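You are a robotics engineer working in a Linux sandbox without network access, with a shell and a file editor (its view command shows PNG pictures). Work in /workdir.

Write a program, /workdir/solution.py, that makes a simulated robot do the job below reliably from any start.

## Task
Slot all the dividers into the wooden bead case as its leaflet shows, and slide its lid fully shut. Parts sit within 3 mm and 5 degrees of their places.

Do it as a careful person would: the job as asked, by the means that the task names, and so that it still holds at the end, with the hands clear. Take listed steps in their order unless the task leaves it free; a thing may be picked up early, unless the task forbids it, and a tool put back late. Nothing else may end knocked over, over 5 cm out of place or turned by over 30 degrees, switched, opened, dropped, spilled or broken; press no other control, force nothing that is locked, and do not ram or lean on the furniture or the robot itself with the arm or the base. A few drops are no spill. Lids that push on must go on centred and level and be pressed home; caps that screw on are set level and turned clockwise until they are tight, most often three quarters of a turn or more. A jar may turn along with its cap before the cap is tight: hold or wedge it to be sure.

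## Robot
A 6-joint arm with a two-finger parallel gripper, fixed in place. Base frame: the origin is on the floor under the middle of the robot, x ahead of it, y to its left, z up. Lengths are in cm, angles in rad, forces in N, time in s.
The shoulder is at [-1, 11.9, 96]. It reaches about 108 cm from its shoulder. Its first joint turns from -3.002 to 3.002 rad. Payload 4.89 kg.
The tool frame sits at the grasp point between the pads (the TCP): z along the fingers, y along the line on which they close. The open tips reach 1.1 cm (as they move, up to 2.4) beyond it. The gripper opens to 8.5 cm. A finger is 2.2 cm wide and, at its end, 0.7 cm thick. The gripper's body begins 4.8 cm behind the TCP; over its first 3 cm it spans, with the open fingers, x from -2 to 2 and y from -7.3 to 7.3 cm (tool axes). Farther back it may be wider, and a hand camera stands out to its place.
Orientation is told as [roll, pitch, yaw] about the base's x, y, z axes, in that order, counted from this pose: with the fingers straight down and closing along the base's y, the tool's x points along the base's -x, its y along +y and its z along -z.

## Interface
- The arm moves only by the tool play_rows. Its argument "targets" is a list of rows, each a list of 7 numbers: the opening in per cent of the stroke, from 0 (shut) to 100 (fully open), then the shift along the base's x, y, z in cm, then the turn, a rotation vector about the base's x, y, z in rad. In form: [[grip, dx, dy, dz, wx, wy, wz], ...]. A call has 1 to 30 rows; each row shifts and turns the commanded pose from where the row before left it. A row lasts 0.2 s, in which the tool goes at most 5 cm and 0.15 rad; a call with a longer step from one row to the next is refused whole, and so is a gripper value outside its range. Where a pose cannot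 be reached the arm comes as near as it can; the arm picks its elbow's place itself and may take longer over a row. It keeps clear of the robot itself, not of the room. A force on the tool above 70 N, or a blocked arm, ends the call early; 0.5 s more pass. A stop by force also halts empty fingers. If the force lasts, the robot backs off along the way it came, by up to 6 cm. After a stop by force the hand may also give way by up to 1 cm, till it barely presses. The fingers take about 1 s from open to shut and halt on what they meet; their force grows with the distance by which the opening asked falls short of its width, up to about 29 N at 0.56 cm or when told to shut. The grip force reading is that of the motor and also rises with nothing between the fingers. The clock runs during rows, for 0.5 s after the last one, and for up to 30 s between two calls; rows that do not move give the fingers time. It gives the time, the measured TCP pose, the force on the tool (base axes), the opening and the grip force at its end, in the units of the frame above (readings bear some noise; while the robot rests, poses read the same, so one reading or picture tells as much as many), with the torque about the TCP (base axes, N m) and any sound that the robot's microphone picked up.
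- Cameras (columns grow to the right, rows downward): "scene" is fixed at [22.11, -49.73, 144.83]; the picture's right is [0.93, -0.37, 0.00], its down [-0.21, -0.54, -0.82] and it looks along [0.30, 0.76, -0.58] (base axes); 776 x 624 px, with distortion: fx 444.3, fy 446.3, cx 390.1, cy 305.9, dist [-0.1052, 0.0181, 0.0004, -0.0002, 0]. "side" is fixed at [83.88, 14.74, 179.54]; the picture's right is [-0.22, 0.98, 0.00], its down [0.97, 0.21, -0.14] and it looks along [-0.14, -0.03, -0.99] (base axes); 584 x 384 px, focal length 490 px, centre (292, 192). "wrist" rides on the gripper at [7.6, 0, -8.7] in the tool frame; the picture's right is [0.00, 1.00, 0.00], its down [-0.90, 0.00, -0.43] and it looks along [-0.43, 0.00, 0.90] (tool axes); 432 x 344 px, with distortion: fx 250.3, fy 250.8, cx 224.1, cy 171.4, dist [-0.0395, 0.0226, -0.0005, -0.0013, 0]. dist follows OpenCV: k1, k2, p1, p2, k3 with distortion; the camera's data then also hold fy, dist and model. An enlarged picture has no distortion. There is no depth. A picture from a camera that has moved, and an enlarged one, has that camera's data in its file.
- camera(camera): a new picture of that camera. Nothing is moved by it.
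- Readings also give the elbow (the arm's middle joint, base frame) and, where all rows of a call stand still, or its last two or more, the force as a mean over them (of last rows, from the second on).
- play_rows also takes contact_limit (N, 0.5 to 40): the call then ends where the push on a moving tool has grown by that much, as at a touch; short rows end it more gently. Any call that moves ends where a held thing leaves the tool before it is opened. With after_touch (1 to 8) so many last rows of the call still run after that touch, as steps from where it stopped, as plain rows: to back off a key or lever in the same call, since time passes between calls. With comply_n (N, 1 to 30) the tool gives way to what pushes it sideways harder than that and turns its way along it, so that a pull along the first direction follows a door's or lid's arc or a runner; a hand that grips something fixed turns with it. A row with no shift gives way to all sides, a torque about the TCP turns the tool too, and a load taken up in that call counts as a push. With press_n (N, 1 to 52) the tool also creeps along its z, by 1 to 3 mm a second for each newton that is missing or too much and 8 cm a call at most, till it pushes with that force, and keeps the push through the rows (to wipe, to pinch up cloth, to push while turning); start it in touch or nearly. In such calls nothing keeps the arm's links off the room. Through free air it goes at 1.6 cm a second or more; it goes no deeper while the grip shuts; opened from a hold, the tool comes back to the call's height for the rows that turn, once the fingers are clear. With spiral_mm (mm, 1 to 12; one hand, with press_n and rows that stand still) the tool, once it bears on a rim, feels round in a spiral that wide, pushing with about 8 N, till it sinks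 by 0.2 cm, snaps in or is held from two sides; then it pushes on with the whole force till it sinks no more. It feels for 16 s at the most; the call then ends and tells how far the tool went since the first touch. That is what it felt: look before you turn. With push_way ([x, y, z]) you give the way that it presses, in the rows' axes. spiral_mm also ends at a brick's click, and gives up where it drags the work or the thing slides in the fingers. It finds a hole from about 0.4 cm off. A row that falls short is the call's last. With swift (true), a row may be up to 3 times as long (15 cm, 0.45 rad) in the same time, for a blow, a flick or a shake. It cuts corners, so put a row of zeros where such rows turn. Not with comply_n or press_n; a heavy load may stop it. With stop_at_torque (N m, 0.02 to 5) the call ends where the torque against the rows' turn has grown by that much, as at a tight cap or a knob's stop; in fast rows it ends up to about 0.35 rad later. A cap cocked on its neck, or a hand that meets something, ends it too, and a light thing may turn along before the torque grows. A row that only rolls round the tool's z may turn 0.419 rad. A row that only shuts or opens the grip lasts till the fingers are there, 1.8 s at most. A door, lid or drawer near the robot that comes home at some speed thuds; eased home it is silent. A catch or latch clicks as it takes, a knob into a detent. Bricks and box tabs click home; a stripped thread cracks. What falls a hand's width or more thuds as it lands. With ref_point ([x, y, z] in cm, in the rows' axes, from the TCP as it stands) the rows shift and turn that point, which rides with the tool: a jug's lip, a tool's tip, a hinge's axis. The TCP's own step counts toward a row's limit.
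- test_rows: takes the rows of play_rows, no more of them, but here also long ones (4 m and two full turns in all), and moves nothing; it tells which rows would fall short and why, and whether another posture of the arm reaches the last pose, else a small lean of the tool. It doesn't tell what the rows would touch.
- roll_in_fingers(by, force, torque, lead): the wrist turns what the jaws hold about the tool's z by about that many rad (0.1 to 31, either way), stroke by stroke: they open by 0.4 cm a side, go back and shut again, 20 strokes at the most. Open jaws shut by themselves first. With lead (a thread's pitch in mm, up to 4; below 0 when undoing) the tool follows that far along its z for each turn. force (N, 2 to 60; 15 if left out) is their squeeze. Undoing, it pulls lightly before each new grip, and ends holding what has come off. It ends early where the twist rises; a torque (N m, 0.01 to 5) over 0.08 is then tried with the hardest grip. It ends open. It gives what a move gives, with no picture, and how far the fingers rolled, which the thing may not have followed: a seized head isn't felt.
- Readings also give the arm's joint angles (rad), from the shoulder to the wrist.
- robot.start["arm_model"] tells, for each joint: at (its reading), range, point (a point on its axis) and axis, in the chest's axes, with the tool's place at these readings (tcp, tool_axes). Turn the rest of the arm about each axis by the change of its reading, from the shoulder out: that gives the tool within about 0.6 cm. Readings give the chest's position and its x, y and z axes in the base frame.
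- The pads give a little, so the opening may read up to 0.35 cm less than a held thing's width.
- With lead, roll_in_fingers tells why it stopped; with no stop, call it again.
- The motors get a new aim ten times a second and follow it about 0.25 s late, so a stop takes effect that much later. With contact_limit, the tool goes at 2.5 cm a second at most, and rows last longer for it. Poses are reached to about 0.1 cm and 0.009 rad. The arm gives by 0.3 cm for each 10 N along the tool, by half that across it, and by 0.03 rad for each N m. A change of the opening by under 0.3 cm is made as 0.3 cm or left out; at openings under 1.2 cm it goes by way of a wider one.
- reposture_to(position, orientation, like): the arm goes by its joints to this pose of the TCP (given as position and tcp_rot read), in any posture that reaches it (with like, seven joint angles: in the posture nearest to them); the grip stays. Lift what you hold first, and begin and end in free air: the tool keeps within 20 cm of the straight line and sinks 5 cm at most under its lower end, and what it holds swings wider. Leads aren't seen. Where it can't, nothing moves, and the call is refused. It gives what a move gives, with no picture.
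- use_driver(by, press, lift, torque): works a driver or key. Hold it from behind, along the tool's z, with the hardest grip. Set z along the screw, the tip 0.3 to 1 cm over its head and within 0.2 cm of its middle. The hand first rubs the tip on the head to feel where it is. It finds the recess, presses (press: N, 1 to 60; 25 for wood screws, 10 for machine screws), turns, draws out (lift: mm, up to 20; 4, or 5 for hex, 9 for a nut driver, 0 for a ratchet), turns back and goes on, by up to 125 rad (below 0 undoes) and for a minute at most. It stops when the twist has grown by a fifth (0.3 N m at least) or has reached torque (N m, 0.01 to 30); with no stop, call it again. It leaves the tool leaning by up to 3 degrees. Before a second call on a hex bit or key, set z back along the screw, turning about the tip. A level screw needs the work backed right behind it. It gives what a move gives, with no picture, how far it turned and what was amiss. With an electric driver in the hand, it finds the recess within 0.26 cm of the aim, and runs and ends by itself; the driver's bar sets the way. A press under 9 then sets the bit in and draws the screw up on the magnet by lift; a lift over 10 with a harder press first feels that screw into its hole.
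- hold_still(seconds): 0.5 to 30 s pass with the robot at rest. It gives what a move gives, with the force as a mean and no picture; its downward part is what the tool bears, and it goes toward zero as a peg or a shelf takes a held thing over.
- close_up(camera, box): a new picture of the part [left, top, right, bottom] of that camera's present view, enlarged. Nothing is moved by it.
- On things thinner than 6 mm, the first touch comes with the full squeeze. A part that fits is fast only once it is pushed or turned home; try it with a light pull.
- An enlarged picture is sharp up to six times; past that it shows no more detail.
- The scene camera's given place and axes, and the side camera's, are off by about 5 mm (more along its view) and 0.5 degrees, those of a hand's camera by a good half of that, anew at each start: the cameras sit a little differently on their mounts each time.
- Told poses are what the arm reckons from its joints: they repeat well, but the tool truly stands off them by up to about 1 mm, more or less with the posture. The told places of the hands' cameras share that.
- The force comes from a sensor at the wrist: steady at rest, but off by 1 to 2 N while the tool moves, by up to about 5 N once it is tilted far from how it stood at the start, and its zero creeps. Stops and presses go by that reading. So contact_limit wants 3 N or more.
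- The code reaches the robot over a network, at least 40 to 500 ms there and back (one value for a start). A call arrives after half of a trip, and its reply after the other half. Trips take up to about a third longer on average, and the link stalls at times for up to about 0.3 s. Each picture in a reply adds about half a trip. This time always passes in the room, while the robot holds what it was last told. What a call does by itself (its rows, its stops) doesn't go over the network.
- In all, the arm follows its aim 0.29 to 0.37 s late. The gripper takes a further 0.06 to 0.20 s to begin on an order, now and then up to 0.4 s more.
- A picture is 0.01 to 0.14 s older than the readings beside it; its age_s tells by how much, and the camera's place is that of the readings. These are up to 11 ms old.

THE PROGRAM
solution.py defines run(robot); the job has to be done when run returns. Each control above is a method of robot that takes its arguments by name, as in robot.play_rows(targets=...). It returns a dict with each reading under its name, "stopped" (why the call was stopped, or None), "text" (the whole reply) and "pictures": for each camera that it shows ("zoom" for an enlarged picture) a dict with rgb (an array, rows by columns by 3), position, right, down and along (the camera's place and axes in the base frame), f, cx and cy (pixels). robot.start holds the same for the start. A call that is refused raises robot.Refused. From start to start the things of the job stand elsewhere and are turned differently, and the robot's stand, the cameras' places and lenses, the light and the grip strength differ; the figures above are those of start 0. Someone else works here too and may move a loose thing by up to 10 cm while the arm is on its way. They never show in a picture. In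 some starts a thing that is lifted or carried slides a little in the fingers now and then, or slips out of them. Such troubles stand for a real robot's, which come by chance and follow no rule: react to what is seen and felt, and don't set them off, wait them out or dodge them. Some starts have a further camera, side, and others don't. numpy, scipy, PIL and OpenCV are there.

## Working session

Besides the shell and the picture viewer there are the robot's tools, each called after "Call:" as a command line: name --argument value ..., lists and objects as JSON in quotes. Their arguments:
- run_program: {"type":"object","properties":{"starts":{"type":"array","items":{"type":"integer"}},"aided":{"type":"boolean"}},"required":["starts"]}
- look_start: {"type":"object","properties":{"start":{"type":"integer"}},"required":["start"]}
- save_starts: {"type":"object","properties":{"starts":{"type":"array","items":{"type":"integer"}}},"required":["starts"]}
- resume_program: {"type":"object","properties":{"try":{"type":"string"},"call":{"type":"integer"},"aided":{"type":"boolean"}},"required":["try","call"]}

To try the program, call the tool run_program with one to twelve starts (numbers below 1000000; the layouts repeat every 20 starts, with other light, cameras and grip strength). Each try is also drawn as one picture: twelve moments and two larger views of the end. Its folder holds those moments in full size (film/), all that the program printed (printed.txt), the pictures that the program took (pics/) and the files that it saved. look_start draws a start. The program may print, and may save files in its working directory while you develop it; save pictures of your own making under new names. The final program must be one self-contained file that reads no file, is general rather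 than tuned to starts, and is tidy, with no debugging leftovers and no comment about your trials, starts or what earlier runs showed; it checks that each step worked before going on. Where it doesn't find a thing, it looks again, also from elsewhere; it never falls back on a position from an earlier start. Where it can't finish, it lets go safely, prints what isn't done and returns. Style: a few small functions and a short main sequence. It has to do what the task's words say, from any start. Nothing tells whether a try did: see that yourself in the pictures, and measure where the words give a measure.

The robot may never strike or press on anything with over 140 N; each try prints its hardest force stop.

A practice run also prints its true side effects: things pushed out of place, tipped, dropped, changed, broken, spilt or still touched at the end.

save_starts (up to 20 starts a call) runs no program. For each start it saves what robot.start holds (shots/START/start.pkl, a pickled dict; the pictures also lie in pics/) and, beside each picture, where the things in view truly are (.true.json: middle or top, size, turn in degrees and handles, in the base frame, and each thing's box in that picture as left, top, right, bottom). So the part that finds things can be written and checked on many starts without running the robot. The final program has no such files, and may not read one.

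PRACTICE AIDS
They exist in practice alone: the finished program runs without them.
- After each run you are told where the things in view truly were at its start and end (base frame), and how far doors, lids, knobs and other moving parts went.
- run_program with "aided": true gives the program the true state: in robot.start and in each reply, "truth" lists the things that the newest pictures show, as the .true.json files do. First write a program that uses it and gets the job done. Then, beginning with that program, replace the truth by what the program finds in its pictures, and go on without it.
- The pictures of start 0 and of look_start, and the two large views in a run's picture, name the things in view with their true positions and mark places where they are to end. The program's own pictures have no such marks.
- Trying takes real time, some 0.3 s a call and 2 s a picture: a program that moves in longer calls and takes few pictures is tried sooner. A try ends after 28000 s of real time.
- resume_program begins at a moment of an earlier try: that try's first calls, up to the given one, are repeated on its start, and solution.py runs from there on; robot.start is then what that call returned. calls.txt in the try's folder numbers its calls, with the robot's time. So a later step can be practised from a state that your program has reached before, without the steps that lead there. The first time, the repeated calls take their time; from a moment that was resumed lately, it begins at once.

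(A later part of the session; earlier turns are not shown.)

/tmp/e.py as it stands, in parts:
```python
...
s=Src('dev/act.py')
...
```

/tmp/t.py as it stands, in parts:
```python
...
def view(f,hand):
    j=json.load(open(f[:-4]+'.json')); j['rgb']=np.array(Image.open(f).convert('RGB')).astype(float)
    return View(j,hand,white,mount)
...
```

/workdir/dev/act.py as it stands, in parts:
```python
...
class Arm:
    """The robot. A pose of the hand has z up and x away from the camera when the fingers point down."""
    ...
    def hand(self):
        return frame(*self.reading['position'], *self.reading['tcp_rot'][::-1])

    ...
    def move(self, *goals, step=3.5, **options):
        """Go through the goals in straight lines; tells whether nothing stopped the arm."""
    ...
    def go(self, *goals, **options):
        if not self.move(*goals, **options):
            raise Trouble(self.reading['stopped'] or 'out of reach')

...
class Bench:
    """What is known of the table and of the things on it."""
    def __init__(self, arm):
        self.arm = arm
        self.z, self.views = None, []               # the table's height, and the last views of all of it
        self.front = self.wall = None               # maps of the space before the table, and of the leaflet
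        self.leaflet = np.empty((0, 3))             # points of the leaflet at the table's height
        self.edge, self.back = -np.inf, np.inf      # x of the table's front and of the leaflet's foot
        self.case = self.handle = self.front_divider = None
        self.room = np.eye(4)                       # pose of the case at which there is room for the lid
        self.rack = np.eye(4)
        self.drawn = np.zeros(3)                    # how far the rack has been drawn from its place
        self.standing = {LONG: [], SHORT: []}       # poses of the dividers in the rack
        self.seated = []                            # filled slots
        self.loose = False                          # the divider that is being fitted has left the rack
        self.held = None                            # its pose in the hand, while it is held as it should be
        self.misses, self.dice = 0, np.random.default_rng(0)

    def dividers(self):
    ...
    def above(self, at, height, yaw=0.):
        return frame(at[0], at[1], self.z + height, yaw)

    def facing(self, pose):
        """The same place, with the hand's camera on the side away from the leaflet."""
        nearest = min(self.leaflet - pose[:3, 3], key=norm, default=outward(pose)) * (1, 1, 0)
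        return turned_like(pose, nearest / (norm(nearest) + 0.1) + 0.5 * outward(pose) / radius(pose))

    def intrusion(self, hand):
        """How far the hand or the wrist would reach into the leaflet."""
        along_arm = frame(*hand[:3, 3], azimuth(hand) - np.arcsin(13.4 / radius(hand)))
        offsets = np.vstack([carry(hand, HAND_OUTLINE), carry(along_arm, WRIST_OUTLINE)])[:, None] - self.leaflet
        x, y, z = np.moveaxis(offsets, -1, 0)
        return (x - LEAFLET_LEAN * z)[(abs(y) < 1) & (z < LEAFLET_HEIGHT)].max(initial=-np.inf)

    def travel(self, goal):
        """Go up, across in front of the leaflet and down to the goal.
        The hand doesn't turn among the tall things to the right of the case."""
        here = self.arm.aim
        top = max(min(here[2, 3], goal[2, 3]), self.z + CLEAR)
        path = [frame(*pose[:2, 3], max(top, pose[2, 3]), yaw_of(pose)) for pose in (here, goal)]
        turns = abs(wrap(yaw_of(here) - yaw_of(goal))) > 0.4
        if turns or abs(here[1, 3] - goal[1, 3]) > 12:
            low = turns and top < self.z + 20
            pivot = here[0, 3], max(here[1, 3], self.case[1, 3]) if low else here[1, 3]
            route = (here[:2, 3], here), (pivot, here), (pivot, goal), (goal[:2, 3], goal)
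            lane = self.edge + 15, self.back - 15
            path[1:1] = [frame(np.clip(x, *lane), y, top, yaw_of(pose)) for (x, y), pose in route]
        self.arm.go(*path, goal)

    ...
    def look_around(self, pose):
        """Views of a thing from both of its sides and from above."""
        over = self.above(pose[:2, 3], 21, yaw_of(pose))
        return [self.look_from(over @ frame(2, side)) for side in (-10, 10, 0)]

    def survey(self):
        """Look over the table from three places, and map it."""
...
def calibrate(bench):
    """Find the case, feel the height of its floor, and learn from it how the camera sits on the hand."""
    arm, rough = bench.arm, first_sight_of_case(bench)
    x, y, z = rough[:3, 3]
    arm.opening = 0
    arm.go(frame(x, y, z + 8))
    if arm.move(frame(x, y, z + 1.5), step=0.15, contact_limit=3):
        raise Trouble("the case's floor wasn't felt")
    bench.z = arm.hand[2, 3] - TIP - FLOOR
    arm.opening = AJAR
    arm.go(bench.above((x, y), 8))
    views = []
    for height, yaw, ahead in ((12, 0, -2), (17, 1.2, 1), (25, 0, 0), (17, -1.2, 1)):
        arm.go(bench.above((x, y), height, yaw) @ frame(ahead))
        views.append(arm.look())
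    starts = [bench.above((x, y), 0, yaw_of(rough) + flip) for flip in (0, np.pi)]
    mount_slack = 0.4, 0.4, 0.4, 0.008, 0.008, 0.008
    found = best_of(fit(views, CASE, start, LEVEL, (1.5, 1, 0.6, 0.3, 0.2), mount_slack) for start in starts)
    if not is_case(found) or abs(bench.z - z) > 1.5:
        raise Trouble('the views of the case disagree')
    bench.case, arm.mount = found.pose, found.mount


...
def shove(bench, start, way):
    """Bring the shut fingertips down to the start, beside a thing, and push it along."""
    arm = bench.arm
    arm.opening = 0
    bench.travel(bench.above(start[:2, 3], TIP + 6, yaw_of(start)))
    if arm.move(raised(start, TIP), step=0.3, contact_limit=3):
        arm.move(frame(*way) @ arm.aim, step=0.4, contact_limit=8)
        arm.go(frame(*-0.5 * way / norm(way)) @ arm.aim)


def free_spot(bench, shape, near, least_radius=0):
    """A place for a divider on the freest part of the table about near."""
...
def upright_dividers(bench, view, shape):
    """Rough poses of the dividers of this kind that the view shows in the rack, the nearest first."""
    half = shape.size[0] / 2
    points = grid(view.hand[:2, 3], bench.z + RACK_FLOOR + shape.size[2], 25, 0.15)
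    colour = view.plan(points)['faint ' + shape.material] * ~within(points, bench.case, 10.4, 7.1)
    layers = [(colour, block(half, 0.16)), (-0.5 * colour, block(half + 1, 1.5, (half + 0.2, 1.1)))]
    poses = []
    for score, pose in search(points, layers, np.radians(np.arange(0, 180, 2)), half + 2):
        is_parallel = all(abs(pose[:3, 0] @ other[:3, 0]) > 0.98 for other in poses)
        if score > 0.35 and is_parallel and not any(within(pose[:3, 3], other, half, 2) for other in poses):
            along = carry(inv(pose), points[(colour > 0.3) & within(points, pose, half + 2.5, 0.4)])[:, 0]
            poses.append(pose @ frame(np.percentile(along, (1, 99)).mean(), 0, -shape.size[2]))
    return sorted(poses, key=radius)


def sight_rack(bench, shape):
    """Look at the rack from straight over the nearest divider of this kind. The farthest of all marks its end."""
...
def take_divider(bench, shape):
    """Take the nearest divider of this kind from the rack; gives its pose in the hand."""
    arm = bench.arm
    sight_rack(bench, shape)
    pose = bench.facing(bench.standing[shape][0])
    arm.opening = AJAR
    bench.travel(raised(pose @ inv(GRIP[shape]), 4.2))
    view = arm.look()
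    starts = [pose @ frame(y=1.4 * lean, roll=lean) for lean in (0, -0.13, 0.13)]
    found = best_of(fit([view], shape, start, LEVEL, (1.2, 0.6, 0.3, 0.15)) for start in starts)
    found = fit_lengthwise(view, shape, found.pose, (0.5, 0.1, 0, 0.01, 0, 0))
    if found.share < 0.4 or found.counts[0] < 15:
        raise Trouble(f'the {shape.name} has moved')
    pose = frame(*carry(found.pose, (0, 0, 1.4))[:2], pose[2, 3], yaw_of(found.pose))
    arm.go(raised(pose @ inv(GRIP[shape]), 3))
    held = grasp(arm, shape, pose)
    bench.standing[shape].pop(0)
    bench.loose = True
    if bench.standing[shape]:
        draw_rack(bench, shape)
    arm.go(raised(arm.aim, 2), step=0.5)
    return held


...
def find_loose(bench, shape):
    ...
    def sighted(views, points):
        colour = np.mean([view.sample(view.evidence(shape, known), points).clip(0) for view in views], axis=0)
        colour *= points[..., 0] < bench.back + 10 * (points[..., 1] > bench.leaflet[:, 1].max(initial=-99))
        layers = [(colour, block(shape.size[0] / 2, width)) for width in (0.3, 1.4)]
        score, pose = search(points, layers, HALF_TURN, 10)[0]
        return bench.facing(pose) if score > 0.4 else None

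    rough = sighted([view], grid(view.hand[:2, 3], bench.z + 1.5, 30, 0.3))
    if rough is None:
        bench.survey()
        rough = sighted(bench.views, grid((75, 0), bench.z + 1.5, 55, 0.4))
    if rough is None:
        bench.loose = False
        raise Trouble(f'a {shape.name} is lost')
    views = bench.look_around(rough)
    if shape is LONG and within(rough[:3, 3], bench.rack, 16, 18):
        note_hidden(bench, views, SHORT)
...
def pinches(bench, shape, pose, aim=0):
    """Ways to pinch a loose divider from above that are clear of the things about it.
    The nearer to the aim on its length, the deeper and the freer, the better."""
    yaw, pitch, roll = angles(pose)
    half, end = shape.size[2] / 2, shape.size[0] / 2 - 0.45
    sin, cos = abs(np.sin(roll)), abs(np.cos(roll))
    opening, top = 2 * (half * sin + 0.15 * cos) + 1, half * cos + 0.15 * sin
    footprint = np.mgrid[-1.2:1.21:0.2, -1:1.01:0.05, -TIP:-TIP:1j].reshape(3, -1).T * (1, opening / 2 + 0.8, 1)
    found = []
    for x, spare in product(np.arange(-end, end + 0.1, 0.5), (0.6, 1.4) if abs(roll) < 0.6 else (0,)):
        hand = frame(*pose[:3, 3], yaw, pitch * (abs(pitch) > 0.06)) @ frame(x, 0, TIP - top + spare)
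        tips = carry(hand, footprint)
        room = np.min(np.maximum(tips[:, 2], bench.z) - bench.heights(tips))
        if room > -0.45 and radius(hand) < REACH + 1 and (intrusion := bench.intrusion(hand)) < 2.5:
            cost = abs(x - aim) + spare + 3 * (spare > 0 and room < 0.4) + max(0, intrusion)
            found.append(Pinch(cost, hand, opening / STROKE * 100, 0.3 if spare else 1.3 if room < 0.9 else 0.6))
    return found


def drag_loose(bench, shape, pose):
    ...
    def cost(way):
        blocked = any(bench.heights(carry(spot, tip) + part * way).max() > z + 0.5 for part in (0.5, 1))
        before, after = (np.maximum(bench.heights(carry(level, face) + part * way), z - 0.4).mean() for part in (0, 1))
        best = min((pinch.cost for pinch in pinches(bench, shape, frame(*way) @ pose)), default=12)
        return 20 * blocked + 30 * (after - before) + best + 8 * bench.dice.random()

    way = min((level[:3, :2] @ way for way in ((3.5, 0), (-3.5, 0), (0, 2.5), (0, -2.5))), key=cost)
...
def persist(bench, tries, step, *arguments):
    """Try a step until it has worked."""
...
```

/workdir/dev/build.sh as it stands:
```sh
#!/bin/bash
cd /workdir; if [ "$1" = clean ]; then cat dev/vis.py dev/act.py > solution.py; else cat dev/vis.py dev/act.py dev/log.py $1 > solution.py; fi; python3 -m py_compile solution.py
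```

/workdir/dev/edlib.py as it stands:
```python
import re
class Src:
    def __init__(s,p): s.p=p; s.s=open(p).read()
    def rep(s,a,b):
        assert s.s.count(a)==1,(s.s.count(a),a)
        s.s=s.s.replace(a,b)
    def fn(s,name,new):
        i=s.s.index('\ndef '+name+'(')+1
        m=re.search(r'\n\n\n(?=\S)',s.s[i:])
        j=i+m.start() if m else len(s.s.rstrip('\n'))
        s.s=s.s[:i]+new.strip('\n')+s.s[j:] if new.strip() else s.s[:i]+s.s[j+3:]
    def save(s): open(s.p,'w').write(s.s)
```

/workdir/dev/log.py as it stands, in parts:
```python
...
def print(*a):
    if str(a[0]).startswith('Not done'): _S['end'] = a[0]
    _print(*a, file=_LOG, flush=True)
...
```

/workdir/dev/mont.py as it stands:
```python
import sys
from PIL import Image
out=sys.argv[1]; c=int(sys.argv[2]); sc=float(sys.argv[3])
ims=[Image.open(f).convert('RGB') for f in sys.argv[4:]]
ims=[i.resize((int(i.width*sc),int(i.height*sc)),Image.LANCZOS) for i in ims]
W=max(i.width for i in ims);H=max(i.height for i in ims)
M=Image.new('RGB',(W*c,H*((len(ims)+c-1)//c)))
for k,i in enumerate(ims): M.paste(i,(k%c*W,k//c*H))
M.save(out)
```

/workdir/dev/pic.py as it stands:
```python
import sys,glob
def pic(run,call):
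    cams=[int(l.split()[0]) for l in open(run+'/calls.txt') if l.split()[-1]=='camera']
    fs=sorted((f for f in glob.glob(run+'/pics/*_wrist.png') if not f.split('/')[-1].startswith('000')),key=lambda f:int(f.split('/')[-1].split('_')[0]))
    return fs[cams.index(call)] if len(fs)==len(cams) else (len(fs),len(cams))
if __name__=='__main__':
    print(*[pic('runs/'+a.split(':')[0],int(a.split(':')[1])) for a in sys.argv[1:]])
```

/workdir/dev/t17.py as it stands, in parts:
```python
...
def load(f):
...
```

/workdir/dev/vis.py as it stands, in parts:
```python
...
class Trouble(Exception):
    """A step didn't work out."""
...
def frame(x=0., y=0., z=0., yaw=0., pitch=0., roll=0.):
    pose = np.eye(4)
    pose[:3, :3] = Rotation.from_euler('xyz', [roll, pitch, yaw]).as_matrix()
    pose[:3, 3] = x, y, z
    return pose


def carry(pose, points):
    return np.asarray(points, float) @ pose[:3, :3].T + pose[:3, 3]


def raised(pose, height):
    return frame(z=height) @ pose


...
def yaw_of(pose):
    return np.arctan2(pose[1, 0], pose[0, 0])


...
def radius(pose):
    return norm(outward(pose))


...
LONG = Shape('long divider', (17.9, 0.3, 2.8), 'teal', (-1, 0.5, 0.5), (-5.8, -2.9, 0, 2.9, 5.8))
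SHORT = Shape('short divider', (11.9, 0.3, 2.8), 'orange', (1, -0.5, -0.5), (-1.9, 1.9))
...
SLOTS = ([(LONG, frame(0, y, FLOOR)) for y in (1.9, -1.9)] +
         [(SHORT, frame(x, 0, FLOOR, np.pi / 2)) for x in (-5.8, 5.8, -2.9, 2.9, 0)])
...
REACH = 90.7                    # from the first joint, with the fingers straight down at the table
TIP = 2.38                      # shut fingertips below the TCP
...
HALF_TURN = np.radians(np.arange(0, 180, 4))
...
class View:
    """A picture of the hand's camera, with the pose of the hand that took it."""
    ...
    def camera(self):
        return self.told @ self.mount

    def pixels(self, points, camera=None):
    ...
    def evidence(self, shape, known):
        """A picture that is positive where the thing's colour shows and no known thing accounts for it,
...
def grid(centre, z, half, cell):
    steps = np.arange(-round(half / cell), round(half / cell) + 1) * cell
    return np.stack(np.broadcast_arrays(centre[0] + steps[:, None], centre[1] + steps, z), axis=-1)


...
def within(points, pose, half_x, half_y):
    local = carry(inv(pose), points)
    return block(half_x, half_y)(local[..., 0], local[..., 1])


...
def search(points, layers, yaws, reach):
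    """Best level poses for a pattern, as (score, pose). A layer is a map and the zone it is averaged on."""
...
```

```bash
cd /workdir && cp solution.py dev/clean_v9.py && dev/build.sh && awk '{print $2}' runs/038_start305/calls.txt | awk 'NR>1 && $1-p>9 {printf "%d:%s ", NR, $1} {p=$1}'
```

```text
33:70.5 71:138.8 105:202.8 251:484.6 353:702.1 383:762.5 412:822.0 416:838.0 424:856.1 432:873.8 440:892.7 448:909.9 456:926.9 464:944.3 472:961.0 480:977.9 488:995.2 496:1012.2 504:1028.9 512:1046.1 520:1062.8 528:1079.9 536:1098.3 544:1115.8 552:1133.3 560:1151.2 568:1169.5 576:1187.4 584:1204.7 592:1221.3 600:1238.2 
```

Call:
run_program --starts '[305]' --aided true

```text
start 305: the program ran to its end; ended at 728 s after 362 calls; force stops 0; side effects: none; picture: runs/039_start305/film.png
truly, at the start (base frame, cm): wooden bead case middle [71.6, 0.1, 76.1], turned 96.0 degrees; long divider middle [74.9, 30.4, 76.0], turned -90.0 degrees; long divider middle [83.9, 30.4, 76.0], turned -90.0 degrees; short divider middle [68.9, 30.4, 76.0], turned -90.0 degrees; short divider middle [71.9, 30.4, 76.0], turned -90.0 degrees; short divider middle [77.9, 30.4, 76.0], turned -90.0 degrees; short divider middle [80.9, 30.4, 76.0], turned -90.0 degrees; short divider middle [86.9, 30.4, 76.0], turned -90.0 degrees; sliding lid middle [71.9, -23.5, 74.9], turned 108.0 degrees
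truly, at the end (base frame, cm): wooden bead case middle [69.1, 2.2, 76.1], turned 83.0 degrees; long divider middle [67.2, 2.4, 75.8], turned -97.0 degrees; long divider middle [71.0, 1.9, 75.8], turned -97.0 degrees; short divider middle [68.4, -3.6, 75.8], turned -7.0 degrees; short divider middle [69.9, 7.9, 75.8], turned -7.0 degrees; short divider middle [68.8, -0.7, 75.8], turned -7.0 degrees; short divider middle [69.5, 5.0, 75.8], turned -7.0 degrees; short divider middle [69.0, 2.2, 75.8], turned -7.0 degrees; sliding lid middle [69.4, 2.1, 78.2], turned 83.0 degrees; case leaflet middle [96.8, 1.9, 88.9], turned -97.0 degrees; divider rack middle [77.8, 30.4, 74.8], turned -90.0 degrees; sample stand middle [87.1, -35.5, 82.3], turned -70.0 degrees
FINISHED
5 troubles
```

```bash
cd /workdir && python3 - <<'E'
import sys,json
sys.path.insert(0,'dev')
from pic import pic
run='runs/038_start305'
C=[l.split() for l in open(run+'/calls.txt')]
import glob
cams=[(int(c[0]),c[1]) for c in C if c[-1]=='camera']
fs=sorted((f for f in glob.glob(run+'/pics/*_wrist.png') if not f.split('/')[-1].startswith('000')),key=lambda f:int(f.split('/')[-1].split('_')[0]))
print(len(cams),len(fs))
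out=[]
for (c,t),f in zip(cams,fs):
    if 118<c<150 or 335<c<428:
        d=json.load(open(f[:-3]+'json')); out.append(f"{c}@{float(t):.0f} {f.split('/')[-1][:3]} {[round(x) for x in d['position']]}")
print(' | '.join(out))
E
```

```text
156 156
120@224 145 [68, 4, 104] | 122@226 147 [65, 24, 104] | 124@227 150 [66, 14, 104] | 132@254 159 [68, 15, 108] | 134@260 162 [62, 34, 104] | 136@262 164 [82, 35, 104] | 138@263 166 [72, 35, 104] | 144@280 173 [61, 30, 108] | 146@287 175 [89, 10, 104] | 148@288 178 [80, 12, 104] | 336@663 380 [63, -1, 90] | 338@664 382 [63, -1, 91] | 341@668 385 [63, 5, 90] | 352@691 397 [72, 36, 108] | 354@702 399 [77, 39, 90] | 361@716 407 [64, -3, 93] | 364@721 410 [63, -1, 90] | 366@722 412 [63, -1, 91] | 369@727 415 [64, -3, 90] | 382@752 429 [77, 36, 108] | 384@762 431 [78, 39, 90] | 391@777 438 [63, 2, 93] | 394@782 441 [63, -1, 90] | 396@783 443 [63, -1, 91] | 399@787 446 [64, 2, 90] | 411@811 459 [78, 36, 108] | 413@822 461 [87, 14, 108] | 415@827 463 [88, 12, 108] | 417@838 466 [91, 10, 90] | 423@845 472 [88, 12, 108] | 425@856 474 [91, 10, 90]
```

```bash
cd /workdir && python3 - <<'E'
import sys,json,glob,subprocess
run='runs/038_start305'
C=[l.split() for l in open(run+'/calls.txt')]
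cams=[(int(c[0]),c[1]) for c in C if c[-1]=='camera']
fs=sorted((f for f in glob.glob(run+'/pics/*_wrist.png') if not f.split('/')[-1].startswith('000')),key=lambda f:int(f.split('/')[-1].split('_')[0]))
out=[]
for (c,t),f in zip(cams,fs):
    if 142<c<240:
        d=json.load(open(f[:-3]+'json')); out.append(f"{c}@{float(t):.0f} {f.split('/')[-1][:3]} {[round(x) for x in d['position']]}")
print(' | '.join(out))
E
```

```text
144@280 173 [61, 30, 108] | 146@287 175 [89, 10, 104] | 148@288 178 [80, 12, 104] | 150@290 180 [89, 12, 103] | 156@304 187 [81, 19, 108] | 158@307 189 [64, 0, 105] | 161@312 192 [38, -20, 119] | 163@315 194 [38, 5, 119] | 165@317 196 [38, 30, 119] | 168@326 200 [81, 23, 104] | 170@328 202 [90, 20, 104] | 172@329 204 [90, 22, 104] | 179@351 212 [81, 19, 108] | 181@354 214 [64, 0, 105] | 184@359 217 [38, -20, 119] | 186@361 219 [38, 5, 119] | 188@364 222 [38, 30, 119] | 191@374 225 [89, 9, 104] | 193@376 227 [80, 12, 104] | 195@378 229 [88, 11, 104] | 201@391 236 [81, 19, 108] | 203@394 238 [64, 0, 105] | 206@400 241 [38, -20, 119] | 208@402 243 [38, 5, 119] | 210@404 246 [38, 30, 119] | 212@412 248 [77, 36, 104] | 214@413 250 [86, 33, 104] | 216@414 252 [85, 36, 104] | 223@431 260 [64, -7, 93] | 226@435 263 [64, -2, 92] | 232@443 269 [63, -1, 90] | 234@445 271 [63, -1, 91] | 237@449 274 [64, -6, 90]
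```

```bash
cd /workdir && p=runs/038_start305/pics; python3 dev/mont.py /tmp/m.png 4 0.75 $p/173_wrist.png $p/178_wrist.png $p/187_wrist.png $p/202_wrist.png $p/212_wrist.png $p/227_wrist.png $p/236_wrist.png $p/250_wrist.png
```

```text
(no output)
```

View /tmp/m.png

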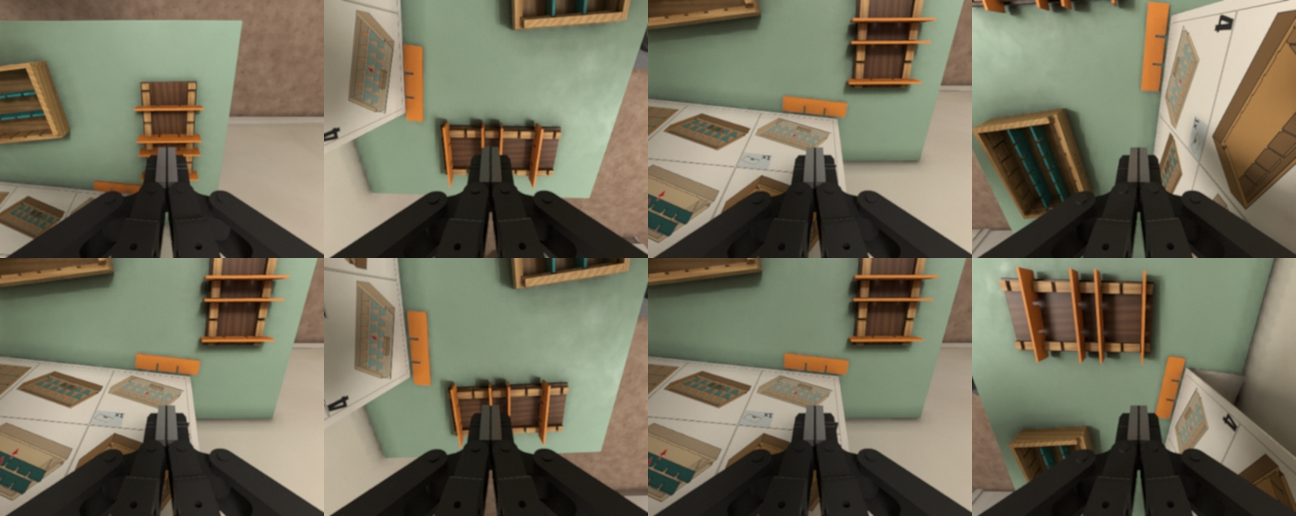

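```bash
cd /workdir && python3 - <<'E'
import sys; sys.path.insert(0,'dev')
from edlib import Src
a=Src('dev/act.py')
a.rep("""    def travel(self, goal):""","""    def leaned_clear(self, tips):
        \"\"\"The hand with its shut fingertips at this pose, leaned back as far as the leaflet demands.\"\"\"
        hands = [frame(*tips[:3, 3], pitch=-lean) @ frame(z=TIP, yaw=yaw_of(tips)) for lean in (0, 0.25, 0.45)]
        return next((hand for hand in hands if self.intrusion(hand) < -0.5), hands[-1])

    def travel(self, goal):""")
a.rep("""    arm.opening = 0
    bench.travel(raised(spot, TIP + 4))
    arm.move(bench.above(spot[:2, 3], TIP, yaw_of(spot)), step=0.2, contact_limit=3)
    arm.move(arm.aim, frame(*way) @ arm.aim, step=0.25, press_n=4, contact_limit=12)
""","""    hand = bench.leaned_clear(spot)
    arm.opening = 0
    bench.travel(hand @ frame(z=8))
    arm.go(hand @ frame(z=4))
    arm.move(raised(hand, 1), raised(hand, bench.z - z), step=0.2, contact_limit=3)
    arm.move(arm.aim, frame(*way) @ arm.aim, step=0.25, press_n=4, contact_limit=12)
    arm.go(arm.hand @ frame(z=4), step=1)
""")
a.rep("""    arm = bench.arm
    sight_rack(bench, shape)
    pose = bench.facing(bench.standing[shape][0])
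""","""    arm = bench.arm
    sight_rack(bench, shape)
    bench.rack_tries += 1
    if bench.rack_tries > 2:
        bench.standing[shape].pop(0)
        bench.loose, bench.rack_tries = True, 0
        raise Trouble(f"the nearest {shape.name} doesn't stand in the rack as it should")
    pose = bench.facing(bench.standing[shape][0])
""")
a.rep("""    bench.standing[shape].pop(0)
    bench.loose = True
    if bench.standing""","""    bench.standing[shape].pop(0)
    bench.loose, bench.rack_tries = True, 0
    if bench.standing""")
a.rep("""        self.misses, self.dice = 0, np.random.default_rng(0)
""","""        self.rack_tries = self.misses = 0           # tries in a row at a standing divider, and at a loose one
        self.dice = np.random.default_rng(0)
""")
a.save()
E
cat > dev/inj_foot.py <<'E'
def _run(robot):
    bench = Bench(Arm(robot)); bench.arm.go(raised(bench.arm.aim, 1))
    persist(bench, 5, calibrate)
    bench.seated = SLOTS[:2]
    sight_rack(bench, SHORT)
    bench.loose = True
    persist(bench, 10, fill_slot, *SLOTS[2])
E
dev/build.sh dev/inj_foot.py
```

```text
(no output)
```

Call:
resume_program --try "runs/038_start305" --call 144 --aided true

```text
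start 305: the program ran to its end; ended at 482 s after 110 calls; force stops 0; side effects: none; picture: runs/040_start305/film.png
truly, at the start (base frame, cm): wooden bead case middle [71.6, 0.1, 76.1], turned 96.0 degrees; long divider middle [74.9, 30.4, 76.0], turned -90.0 degrees; long divider middle [83.9, 30.4, 76.0], turned -90.0 degrees; short divider middle [68.9, 30.4, 76.0], turned -90.0 degrees; short divider middle [71.9, 30.4, 76.0], turned -90.0 degrees; short divider middle [77.9, 30.4, 76.0], turned -90.0 degrees; short divider middle [80.9, 30.4, 76.0], turned -90.0 degrees; short divider middle [86.9, 30.4, 76.0], turned -90.0 degrees; sliding lid middle [71.9, -23.5, 74.9], turned 108.0 degrees
truly, at the end (base frame, cm): wooden bead case middle [71.6, 0.2, 76.1], turned 96.0 degrees; long divider middle [69.8, -0.1, 75.8], turned -84.0 degrees; long divider middle [73.5, 0.4, 75.8], turned -84.0 degrees; short divider middle [92.1, 19.0, 74.1], turned 83.0 degrees; short divider middle [71.9, 30.2, 76.0], turned -89.0 degrees; short divider middle [78.0, 30.3, 76.0], turned -89.0 degrees; short divider middle [81.0, 30.4, 76.0], turned -89.0 degrees; short divider middle [72.3, -5.6, 75.8], turned 7.0 degrees; sliding lid middle [71.9, -23.5, 74.9], turned 108.0 degrees; case leaflet middle [96.8, 1.9, 88.9], turned -97.0 degrees; sample stand middle [87.1, -35.5, 82.3], turned -70.0 degrees; divider rack middle [78.0, 30.3, 74.8], turned -89.0 degrees; pink melon bead middle [70.1, -46.0, 75.8], turned -90.0 degrees; pin board middle [77.9, -46.0, 74.7], turned -90.0 degrees; purple round bead middle [80.5, -46.0, 75.7], turned -90.0 degrees
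FINISHED
4 troubles
```

```bash
cd /workdir && f=runs/040_start305/log.txt; n=$(grep -n "^> find_loose" $f | head -1 | cut -d: -f1); sed -n "$n,\$p" $f | grep -E "LOCATE|search|TROUBLE|MOVED|> drag|> shove|stopped|> stand" | cut -c1-170 | head -40; n=$(grep -n "^> drag_loose" $f | head -1 | cut -d: -f1);  sed -n "$n,$((n+7))p" $f | cut -c1-170
```

```text
    search [(0.39, [77.6, 27.9], 92), (0.38, [77.4, 33.0], 92), (0.04, [84.8, 16.5], 156)]
    search [(0.55, [83.8, 30.4], 96), (0.52, [76.6, 30.4], 84), (0.51, [77.0, 33.2], 88)]
LOCATE 1 short divider [87.18, 30.73, 76.95] [-87.9, 4.4, 18.6] TRUE ([87.0, 30.5, 76.0], -89.0, 0)
  58 t409.9 n12 [68.12, -5.34, 82.66] [0.004, -0.002, -0.674] F [-0.3, 0.5, 1.6] gap 0.3 stopped in row 8: the force on the tool changed by
  64 t418.1 n12 [69.03, -5.91, 81.23] [-0.003, 0.005, -0.674] F [-0.5, 0.0, 1.7] gap 0.3 stopped in row 10: the force on the tool changed b
  68 t421.9 n8 [71.86, -5.65, 83.71] [0.002, 0.009, 0.122] F [-0.4, 0.6, 1.5] gap 0.0 stopped in row 8: the held thing left the tool; th
! TROUBLE in slot_in stopped in row 8: the held thing left the tool; the commanded pose is now the measured one
Trying again: stopped in row 8: the held thing left the tool; the commanded pose is now the measured one
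! TROUBLE in slot_in the short divider isn't held as it should be
! TROUBLE in slot_in the short divider isn't held as it should be
! TROUBLE in slot_in the short divider isn't held as it should be
    search [(0.99, [74.0, -5.4], 4), (0.27, [89.6, 12.0], 72), (0.27, [89.6, 12.4], 72)]
LOCATE 2 short divider [72.87, -5.47, 78.18] [5.5, -4.7, 6.1] TRUE ([72.9, -5.5, 77.7], 6.0, 11)
  89 t452.1 n12 [69.06, -5.96, 81.38] [0.002, 0.002, -0.667] F [-0.8, -0.4, 2.6] gap 0.3 stopped in row 9: the force on the tool changed by
  95 t459.4 n12 [68.97, -5.96, 81.17] [0.002, 0.002, -0.675] F [-0.2, 0.4, 1.9] gap 0.3 stopped in row 10: the force on the tool changed b
  104 t472.5 n15 [71.89, -5.66, 77.38] [-0.004, 0.002, 0.115] F [0.2, 0.3, 1.1] gap 0.3 stopped in row 15: the force on the tool changed b
  109 t480.9 n9 [72.32, -5.24, 79.58] [-0.004, 0.002, 0.115] F [0.6, 0.6, 1.9] gap 0.0 stopped in row 9: the force on the tool changed bysed: -e expression #1, char 1: unknown command: ','
```

```bash
cd /workdir && python3 - <<'E'
import sys; sys.path.insert(0,'dev')
from edlib import Src
a=Src('dev/act.py')
a.rep("""        colour *= points[..., 0] < bench.back + 10 * (points[..., 1] > bench.leaflet[:, 1].max(initial=-99))
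""","""        colour *= points[..., 0] < [bench.foot(y) for y in points[0, :, 1]]
""")
a.rep("""    def intrusion(self, hand):""","""    def foot(self, y):
        \"\"\"The x up to which the table is free of the leaflet there.\"\"\"
        return self.leaflet[abs(self.leaflet[:, 1] - y) < 1, 0].min(initial=self.back + 10)

    def intrusion(self, hand):""")
a.save()
E
dev/build.sh dev/inj_foot.py
```

```text
(no output)
```

Call:
resume_program --try "runs/038_start305" --call 144 --aided true

```text
start 305: the program ran to its end; ended at 766 s after 235 calls; force stops 1, the hardest at 70 N; side effects: bc leaflet is still touched; picture: runs/041_start305/film.png
truly, at the start (base frame, cm): wooden bead case middle [71.6, 0.1, 76.1], turned 96.0 degrees; long divider middle [74.9, 30.4, 76.0], turned -90.0 degrees; long divider middle [83.9, 30.4, 76.0], turned -90.0 degrees; short divider middle [68.9, 30.4, 76.0], turned -90.0 degrees; short divider middle [71.9, 30.4, 76.0], turned -90.0 degrees; short divider middle [77.9, 30.4, 76.0], turned -90.0 degrees; short divider middle [80.9, 30.4, 76.0], turned -90.0 degrees; short divider middle [86.9, 30.4, 76.0], turned -90.0 degrees; sliding lid middle [71.9, -23.5, 74.9], turned 108.0 degrees
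truly, at the end (base frame, cm): wooden bead case middle [71.6, 0.1, 76.1], turned 96.0 degrees; long divider middle [69.8, 0.0, 75.8], turned -84.0 degrees; long divider middle [73.5, 0.3, 75.8], turned -84.0 degrees; short divider middle [92.6, 13.4, 74.1], turned 85.0 degrees; short divider middle [71.9, 30.3, 76.0], turned -89.0 degrees; short divider middle [78.0, 30.4, 76.0], turned -89.0 degrees; short divider middle [81.0, 30.4, 76.0], turned -89.0 degrees; short divider middle [87.0, 30.5, 76.0], turned -89.0 degrees; sliding lid middle [71.9, -23.5, 74.9], turned 108.0 degrees; case leaflet middle [100.8, 1.8, 89.2], turned -90.0 degrees; divider rack middle [78.0, 30.4, 74.8], turned -89.0 degrees
ENDED the fingers missed the short divider
10 troubles
```

```bash
cd /workdir && f=runs/041_start305/log.txt; n=$(grep -n "^> find_loose" $f | head -1 | cut -d: -f1); sed -n "$n,\$p" $f | grep -E "LOCATE|search|TROUBLE|MOVED|> drag|> shove|> stand" | cut -c1-150 | head -30; n=$(grep -n "^> drag_loose" $f | head -1 | cut -d: -f1);  sed -n "$n,$((n+7))p" $f | cut -c1-150
```

```text
    search [(0.42, [77.5, 29.3], 92), (0.42, [77.5, 29.6], 92), (0.42, [77.5, 29.9], 92)]
LOCATE 1 short divider [81.47, 30.05, 76.23] [-89.7, 1.0, -1.6] TRUE ([81.0, 30.4, 76.0], -89.0, 0)
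> shove
! TROUBLE in pick_up the short divider lies out of grasp
    search [(0.9, [91.8, 18.1], 88), (0.9, [91.8, 18.4], 88), (0.77, [81.9, 29.8], 92)]
LOCATE 2 short divider [92.13, 18.9, 74.99] [-97.5, 0.7, -53.1] TRUE ([92.1, 19.0, 74.1], 83.0, 90)
> drag_loose short divider
! TROUBLE in pick_up the short divider lies out of grasp
MOVED case leaflet [0.5, -0.2, 0.0, 0.0, 0.0] since 54
    search [(2.48, [72.6, 0.7], 96), (0.75, [79.1, 30.2], 4), (0.46, [98.6, 16.7], 172)]
    search [(1.57, [92.0, 19.3], 80), (0.9, [81.5, 29.2], 92), (0.89, [87.8, 30.1], 92)]
LOCATE 3 short divider [92.34, 18.95, 74.46] [82.1, 0.2, -76.6] TRUE ([92.2, 18.9, 74.1], 83.0, 90)
> drag_loose short divider
! TROUBLE in pick_up the short divider lies out of grasp
MOVED case leaflet [0.3, 0.0, 0.0, 0.2, 0.0] since 78
    search [(2.49, [72.3, -0.3], 92), (0.75, [79.3, 30.2], 0), (0.45, [99.3, 16.7], 172)]
    search [(1.68, [92.2, 18.8], 88), (0.96, [87.7, 31.1], 92), (0.74, [81.4, 31.1], 88)]
LOCATE 4 short divider [92.76, 18.84, 74.88] [81.4, 0.6, -58.9] TRUE ([92.9, 18.9, 74.1], 83.0, 90)
> drag_loose short divider
! TROUBLE in pick_up the short divider lies out of grasp
    search [(2.49, [72.2, 0.2], 92), (0.73, [79.2, 30.2], 4), (0.45, [99.2, 16.2], 172)]
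    search [(1.63, [92.4, 18.7], 88), (1.07, [87.6, 31.0], 92), (0.66, [81.3, 31.0], 92)]
LOCATE 5 short divider [92.8, 18.9, 75.11] [-95.6, 0.5, -43.9] TRUE ([93.0, 18.9, 74.1], 84.0, 90)
> drag_loose short divider
! TROUBLE in pick_up the short divider lies out of grasp
    search [(2.5, [72.3, 0.2], 92), (0.81, [79.3, 30.2], 4), (0.45, [96.8, 12.7], 108)]
    search [(1.65, [92.0, 16.1], 88), (0.84, [87.8, 29.6], 92), (0.73, [81.5, 29.3], 92)]
LOCATE 6 short divider [92.54, 16.18, 74.82] [82.8, -0.0, -59.5] TRUE ([92.6, 16.2, 74.1], 84.0, 90)
> drag_loose short divider
! TROUBLE in pick_up the short divider lies out of grasp
> drag_loose short divider
  55 t402.5 n6 [89.57, 18.92, 85.14] [0.248, 0.037, -1.7] F [0.0, 0.7, 0.6] gap 0.0 
  56 t403.7 n2 [90.53, 18.9, 81.17] [0.246, 0.035, -1.7] F [0.0, 0.5, 0.4] gap 0.0 
  57 t409.7 n26 [91.51, 18.95, 76.78] [0.248, 0.035, -1.7] F [0.5, 0.7, 1.6] gap 0.0 stopped in row 26: the force on the tool changed b
  58 t411.8 n10 [92.64, 18.75, 77.08] [0.272, 0.036, -1.7] F [-2.5, -0.3, 2.4] gap 0.0 stopped in row 8: the force on the tool changed by
  59 t413.3 n4 [91.63, 18.79, 81.03] [0.265, 0.037, -1.7] F [-0.4, -0.1, 0.4] gap 0.0 
! TROUBLE in pick_up the short divider lies out of grasp
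  60 t414.9 n4 [91.57, 18.76, 84.46] [0.003, -0.003, -1.703] F [-1.3, 0.7, 0.0] gap 0.0 
```

```bash
cd /workdir && f=runs/041_start305/log.txt; grep -A6 "^> drag_loose" $f | grep -E "^ +[0-9]+ t" | awk 'NR%5==3 || NR%5==4' | cut -c1-130; n=$(grep -n "^LOCATE 7" $f | cut -d: -f1);  sed -n "$n,\$p" $f | grep -E "LOCATE|TROUBLE|MOVED|> drag|stopped" | cut -c1-170 | tail -14
```

```text
  57 t409.7 n26 [91.51, 18.95, 76.78] [0.248, 0.035, -1.7] F [0.5, 0.7, 1.6] gap 0.0 stopped in row 26: the force on the tool chan
  58 t411.8 n10 [92.64, 18.75, 77.08] [0.272, 0.036, -1.7] F [-2.5, -0.3, 2.4] gap 0.0 stopped in row 8: the force on the tool cha
  81 t459.3 n24 [91.36, 18.93, 76.73] [-0.445, -0.061, 1.443] F [0.4, -0.2, 1.1] gap 0.0 stopped in row 24: the force on the tool 
  82 t461.4 n10 [92.58, 18.71, 76.75] [-0.435, -0.059, 1.441] F [0.7, 0.3, 2.6] gap 0.0 stopped in row 8: the force on the tool ch
  105 t508.8 n26 [91.77, 18.77, 76.75] [-0.441, -0.066, 1.433] F [0.5, -0.2, 2.0] gap 0.0 stopped in row 26: the force on the tool
  106 t510.7 n11 [92.62, 18.59, 76.76] [-0.433, -0.065, 1.435] F [-0.5, 0.2, 1.0] gap 0.0 stopped in row 8: the force on the tool 
  129 t558.4 n27 [91.88, 18.78, 76.7] [0.448, 0.044, -1.658] F [0.9, -0.4, 2.2] gap 0.0 stopped in row 27: the force on the tool c
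  130 t562.1 n15 [91.64, 15.34, 76.63] [0.448, 0.044, -1.658] F [0.4, 3.1, 6.6] gap 0.0 
  153 t609.6 n25 [91.54, 16.09, 76.7] [-0.447, -0.058, 1.454] F [1.4, 0.8, 2.0] gap 0.0 stopped in row 25: the force on the tool c
  154 t612.0 n10 [92.98, 15.8, 76.8] [-0.435, -0.056, 1.454] F [-0.4, 1.1, 2.0] gap 0.0 stopped in row 10: the force on the tool c
  219 t731.6 n24 [91.87, 16.16, 76.71] [-0.44, -0.049, 1.473] F [0.5, 0.4, 2.2] gap 0.0 stopped in row 24: the force on the tool c
  220 t735.4 n15 [91.51, 12.76, 76.65] [-0.441, -0.051, 1.473] F [0.9, 2.6, 5.7] gap 0.0  stops so far: 1, the hardest at 70 N
LOCATE 7 short divider [92.83, 16.26, 74.33] [84.1, 0.1, -81.1] TRUE ([92.7, 16.2, 74.1], 84.0, 90)
  176 t651.8 n30 [92.49, 13.25, 81.51] [-0.023, 0.0, 1.471] F [-3.0, -0.1, 3.6] gap 3.77 stopped in row 3: the force on the tool changed by
! TROUBLE in pick_up the fingers missed the short divider
LOCATE 8 short divider [92.83, 16.25, 74.42] [84.1, 0.0, -77.5] TRUE ([92.7, 16.2, 74.1], 84.0, 90)
  197 t688.8 n5 [92.55, 13.1, 81.94] [-0.002, 0.002, 1.463] F [-3.0, -0.2, 2.8] gap 3.77 stopped in row 5: the force on the tool passed its stops so far: 1, the hardest a
! TROUBLE in pick_up stopped in row 5: the force on the tool passed its limit at 70 N (the readings are from after the stop); the commanded pose is now the measured one
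Trying again: stopped in row 5: the force on the tool passed its limit at 70 N (the readings are from after the stop); the commanded pose is now the measured one
LOCATE 9 short divider [92.83, 16.22, 74.54] [83.7, 1.4, -77.8] TRUE ([92.7, 16.2, 74.1], 84.0, 90)
> drag_loose short divider
  219 t731.6 n24 [91.87, 16.16, 76.71] [-0.44, -0.049, 1.473] F [0.5, 0.4, 2.2] gap 0.0 stopped in row 24: the force on the tool changed b stops so far: 1, the hardest at
! TROUBLE in pick_up the short divider lies out of grasp
LOCATE 10 short divider [92.71, 13.39, 74.83] [-94.9, 0.3, -59.8] TRUE ([92.6, 13.4, 74.1], 85.0, 90)
  233 t763.8 n30 [92.55, 11.4, 81.36] [-0.016, 0.002, 1.485] F [-3.3, 0.4, 0.9] gap 3.55 stopped in row 3: the force on the tool changed by stops so far: 1, the hardest a
! TROUBLE in pick_up the fingers missed the short divider
```

```bash
cd /workdir && grep -h -A8 "^> find_loose" runs/0[23][0-9]*/log.txt | grep -m4000 search | sed -E 's/.*search \[\(([0-9.-]+),.*/\1/' | awk '$1<2.3{b=int($1*5)/5; h[b]++} END{for(k in h) print k, h[k]}' | sort -n | tr '\n' ';'
python3 - <<'E'
import sys; sys.path.insert(0,'dev')
from edlib import Src
a=Src('dev/act.py')
a.rep("""        score, pose = search(points, layers, HALF_TURN, 10)[0]
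        return bench.facing(pose) if score > 0.4 else None

    rough = sighted([view], grid(view.hand[:2, 3], bench.z + 1.5, 30, 0.3))
    if rough is None:
        bench.survey()
        rough = sighted(bench.views, grid((75, 0), bench.z + 1.5, 55, 0.4))
    if rough is None:
        bench.loose = False
        raise Trouble(f'a {shape.name} is lost')
    views = bench.look_around(rough)
""","""        return search(points, layers, HALF_TURN, 10)[0]

    score, rough = sighted([view], grid(view.hand[:2, 3], bench.z + 1.5, 30, 0.3))
    if score < 0.7:
        bench.survey()
        far = sighted(bench.views, grid((75, 0), bench.z + 1.5, 55, 0.4))
        score, rough = far if far[0] > score + 0.2 or score < 0.4 else (score, rough)
    if score < 0.4:
        bench.loose = False
        raise Trouble(f'a {shape.name} is lost')
    rough = bench.facing(rough)
    views = bench.look_around(rough)
""")
a.rep("""    return sorted(poses, key=radius)
""","""    rows = [[pose for pose in poses if within(pose[:3, 3], other, 3.5, 20)] for other in poses]
    return sorted(max(rows, key=len, default=[]), key=radius)
""")
a.rep("bench.intrusion(hand)) < 2.5:","bench.intrusion(hand)) < 1.5:")
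a.rep("""        return 20 * blocked + 30 * (after - before) + best + 8 * bench.dice.random()
""","""        hand = frame(*way) @ raised(level, TIP)
        too_far = max(0, bench.intrusion(hand), radius(hand) - REACH)
        return 20 * blocked + 30 * (after - before) + best + 3 * too_far + 8 * bench.dice.random()
""")
a.save()
E
dev/build.sh dev/inj_foot.py
```

```text
0 3;0.2 1;0.6 3;0.8 3;1 13;1.2 21;1.4 37;1.6 77;1.8 85;2 1;
```

Call:
resume_program --try "runs/038_start305" --call 144 --aided true

```text
start 305: the program ran to its end; ended at 777 s after 232 calls; force stops 0; side effects: none; picture: runs/042_start305/film.png
truly, at the start (base frame, cm): wooden bead case middle [71.6, 0.1, 76.1], turned 96.0 degrees; long divider middle [74.9, 30.4, 76.0], turned -90.0 degrees; long divider middle [83.9, 30.4, 76.0], turned -90.0 degrees; short divider middle [68.9, 30.4, 76.0], turned -90.0 degrees; short divider middle [71.9, 30.4, 76.0], turned -90.0 degrees; short divider middle [77.9, 30.4, 76.0], turned -90.0 degrees; short divider middle [80.9, 30.4, 76.0], turned -90.0 degrees; short divider middle [86.9, 30.4, 76.0], turned -90.0 degrees; sliding lid middle [71.9, -23.5, 74.9], turned 108.0 degrees
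truly, at the end (base frame, cm): wooden bead case middle [71.7, 0.1, 76.1], turned 96.0 degrees; long divider middle [69.8, -0.1, 75.8], turned -84.0 degrees; long divider middle [73.5, 0.3, 75.8], turned -84.0 degrees; short divider middle [72.3, -5.6, 75.8], turned 6.0 degrees; short divider middle [71.9, 30.3, 76.0], turned -89.0 degrees; short divider middle [78.0, 30.4, 76.0], turned -89.0 degrees; short divider middle [81.0, 30.4, 76.0], turned -89.0 degrees; short divider middle [87.0, 30.5, 76.0], turned -89.0 degrees; sliding lid middle [71.8, -23.5, 74.9], turned 108.0 degrees; case leaflet middle [97.0, -1.9, 88.9], turned -98.0 degrees; sample stand middle [87.1, -35.5, 82.3], turned -70.0 degrees; divider rack middle [78.0, 30.4, 74.8], turned -89.0 degrees; pink melon bead middle [70.1, -46.0, 75.8], turned -90.0 degrees; pin board middle [77.9, -46.0, 74.7], turned -90.0 degrees; purple round bead middle [80.5, -46.0, 75.7], turned -90.0 degrees
FINISHED
8 troubles
```

```bash
cd /workdir && f=runs/042_start305/log.txt; n=$(grep -n "^> find_loose" $f | head -1 | cut -d: -f1); sed -n "$n,\$p" $f | grep -E "LOCATE|TROUBLE|MOVED|> drag|> shove|> stand" | cut -c1-150 | head -30; grep -A6 "^> drag_loose" $f | grep -E "^ +[0-9]+ t" | awk 'NR%5==3 || NR%5==4' | cut -c1-130
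```

```text
LOCATE 1 short divider [92.05, 18.93, 75.0] [-96.3, 0.6, -51.1] TRUE ([92.1, 19.0, 74.1], 83.0, 90)
> shove
! TROUBLE in pick_up the short divider lies out of grasp
MOVED case leaflet [-0.2, -3.8, 0.0, 0.2, 0.0] since 49
LOCATE 2 short divider [92.07, 17.45, 75.07] [-96.1, 0.9, -49.1] TRUE ([92.1, 17.4, 74.1], 84.0, 90)
> drag_loose short divider
! TROUBLE in pick_up the short divider lies out of grasp
LOCATE 3 short divider [90.32, 17.54, 74.5] [83.3, 0.2, -73.7] TRUE ([90.2, 17.5, 74.1], 83.0, 90)
! TROUBLE in pick_up the fingers missed the short divider
MOVED case leaflet [0.4, 0.0, 0.0, -0.4, 0.0] since 77
LOCATE 4 short divider [90.32, 17.54, 74.77] [-97.1, 0.4, -62.2] TRUE ([90.2, 17.5, 74.1], 83.0, 90)
! TROUBLE in pick_up the fingers missed the short divider
LOCATE 5 short divider [90.35, 17.5, 74.67] [-96.8, 0.0, -65.7] TRUE ([90.2, 17.5, 74.1], 83.0, 90)
> shove
! TROUBLE in pick_up the short divider lies out of grasp
LOCATE 6 short divider [90.29, 17.54, 74.55] [83.1, 1.1, -75.8] TRUE ([90.2, 17.5, 74.1], 83.0, 90)
! TROUBLE in pick_up the fingers missed the short divider
LOCATE 7 short divider [90.32, 17.53, 74.67] [-96.5, 0.3, -66.5] TRUE ([90.2, 17.5, 74.1], 83.0, 90)
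! TROUBLE in pick_up the short divider isn't held upright
LOCATE 8 short divider [64.5, -32.93, 74.13] [-71.8, -0.0, 89.4] TRUE ([64.4, -33.0, 74.1], 108.0, 90)
> stand_up short divider
! TROUBLE in stand_up stopped in row 8: the held thing left the tool; the commanded pose is now the measured one
LOCATE 9 short divider [66.07, -26.38, 74.48] [43.1, -2.3, -85.5] TRUE ([65.9, -26.5, 74.4], 43.0, 89)
> stand_up short divider
  65 t431.3 n2 [89.26, 17.61, 80.71] [-0.445, -0.044, 1.473] F [0.0, 0.6, 0.5] gap 0.0 
  66 t437.3 n27 [91.08, 17.59, 76.69] [-0.447, -0.043, 1.473] F [0.5, 0.1, 2.1] gap 0.0 stopped in row 27: the force on the tool c
```

```bash
cd /workdir && cat > dev/t19.py <<'E'
import sys,pickle
exec(open('dev/vis.py').read())
from PIL import Image
rows=[]
for f in sys.argv[1:]:
    d=pickle.load(open(f,'rb')); shape={s.name:s for s in (LONG,SHORT)}[d['shape']]; ims=[]
    for vv in d['views']:
        v=View.__new__(View); vars(v).update(vv)
        print(v.camera[:3,3].round(1),end=' ')
        e=v.evidence(shape,d['known']); im=np.clip(v.rgb*1.3,0,255).astype(np.uint8); im[e>0.3]=(255,255,0)
        c=v.pixels(d['pose'][:3,3]).astype(int); im=cv2.resize(im,None,fx=2,fy=2)
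        box=np.array(list(product((-0.5,0.5),repeat=3)))*shape.size
        cv2.polylines(im,[cv2.convexHull((2*v.pixels(carry(d['pose'],box))).astype(np.int32))],True,(255,0,0),1)
        im=np.pad(im,((200,200),(200,200),(0,0))); ims.append(im[2*c[1]+200-170:2*c[1]+200+170,2*c[0]+200-130:2*c[0]+200+130])
    print(); rows.append(np.hstack(ims))
Image.fromarray(np.vstack(rows)).save('/tmp/m.png')
E
python3 dev/t19.py runs/042_start305/stray01.pkl runs/042_start305/stray04.pkl
```

```text
[ 79.2  18.6 103.7] [ 87.   22.7 103.7] [ 87.3  21.5 103.7] 
[ 79.9  23.4 103.7] [ 89.9  21.1 103.7] [ 89.5  23.  103.7] 
```

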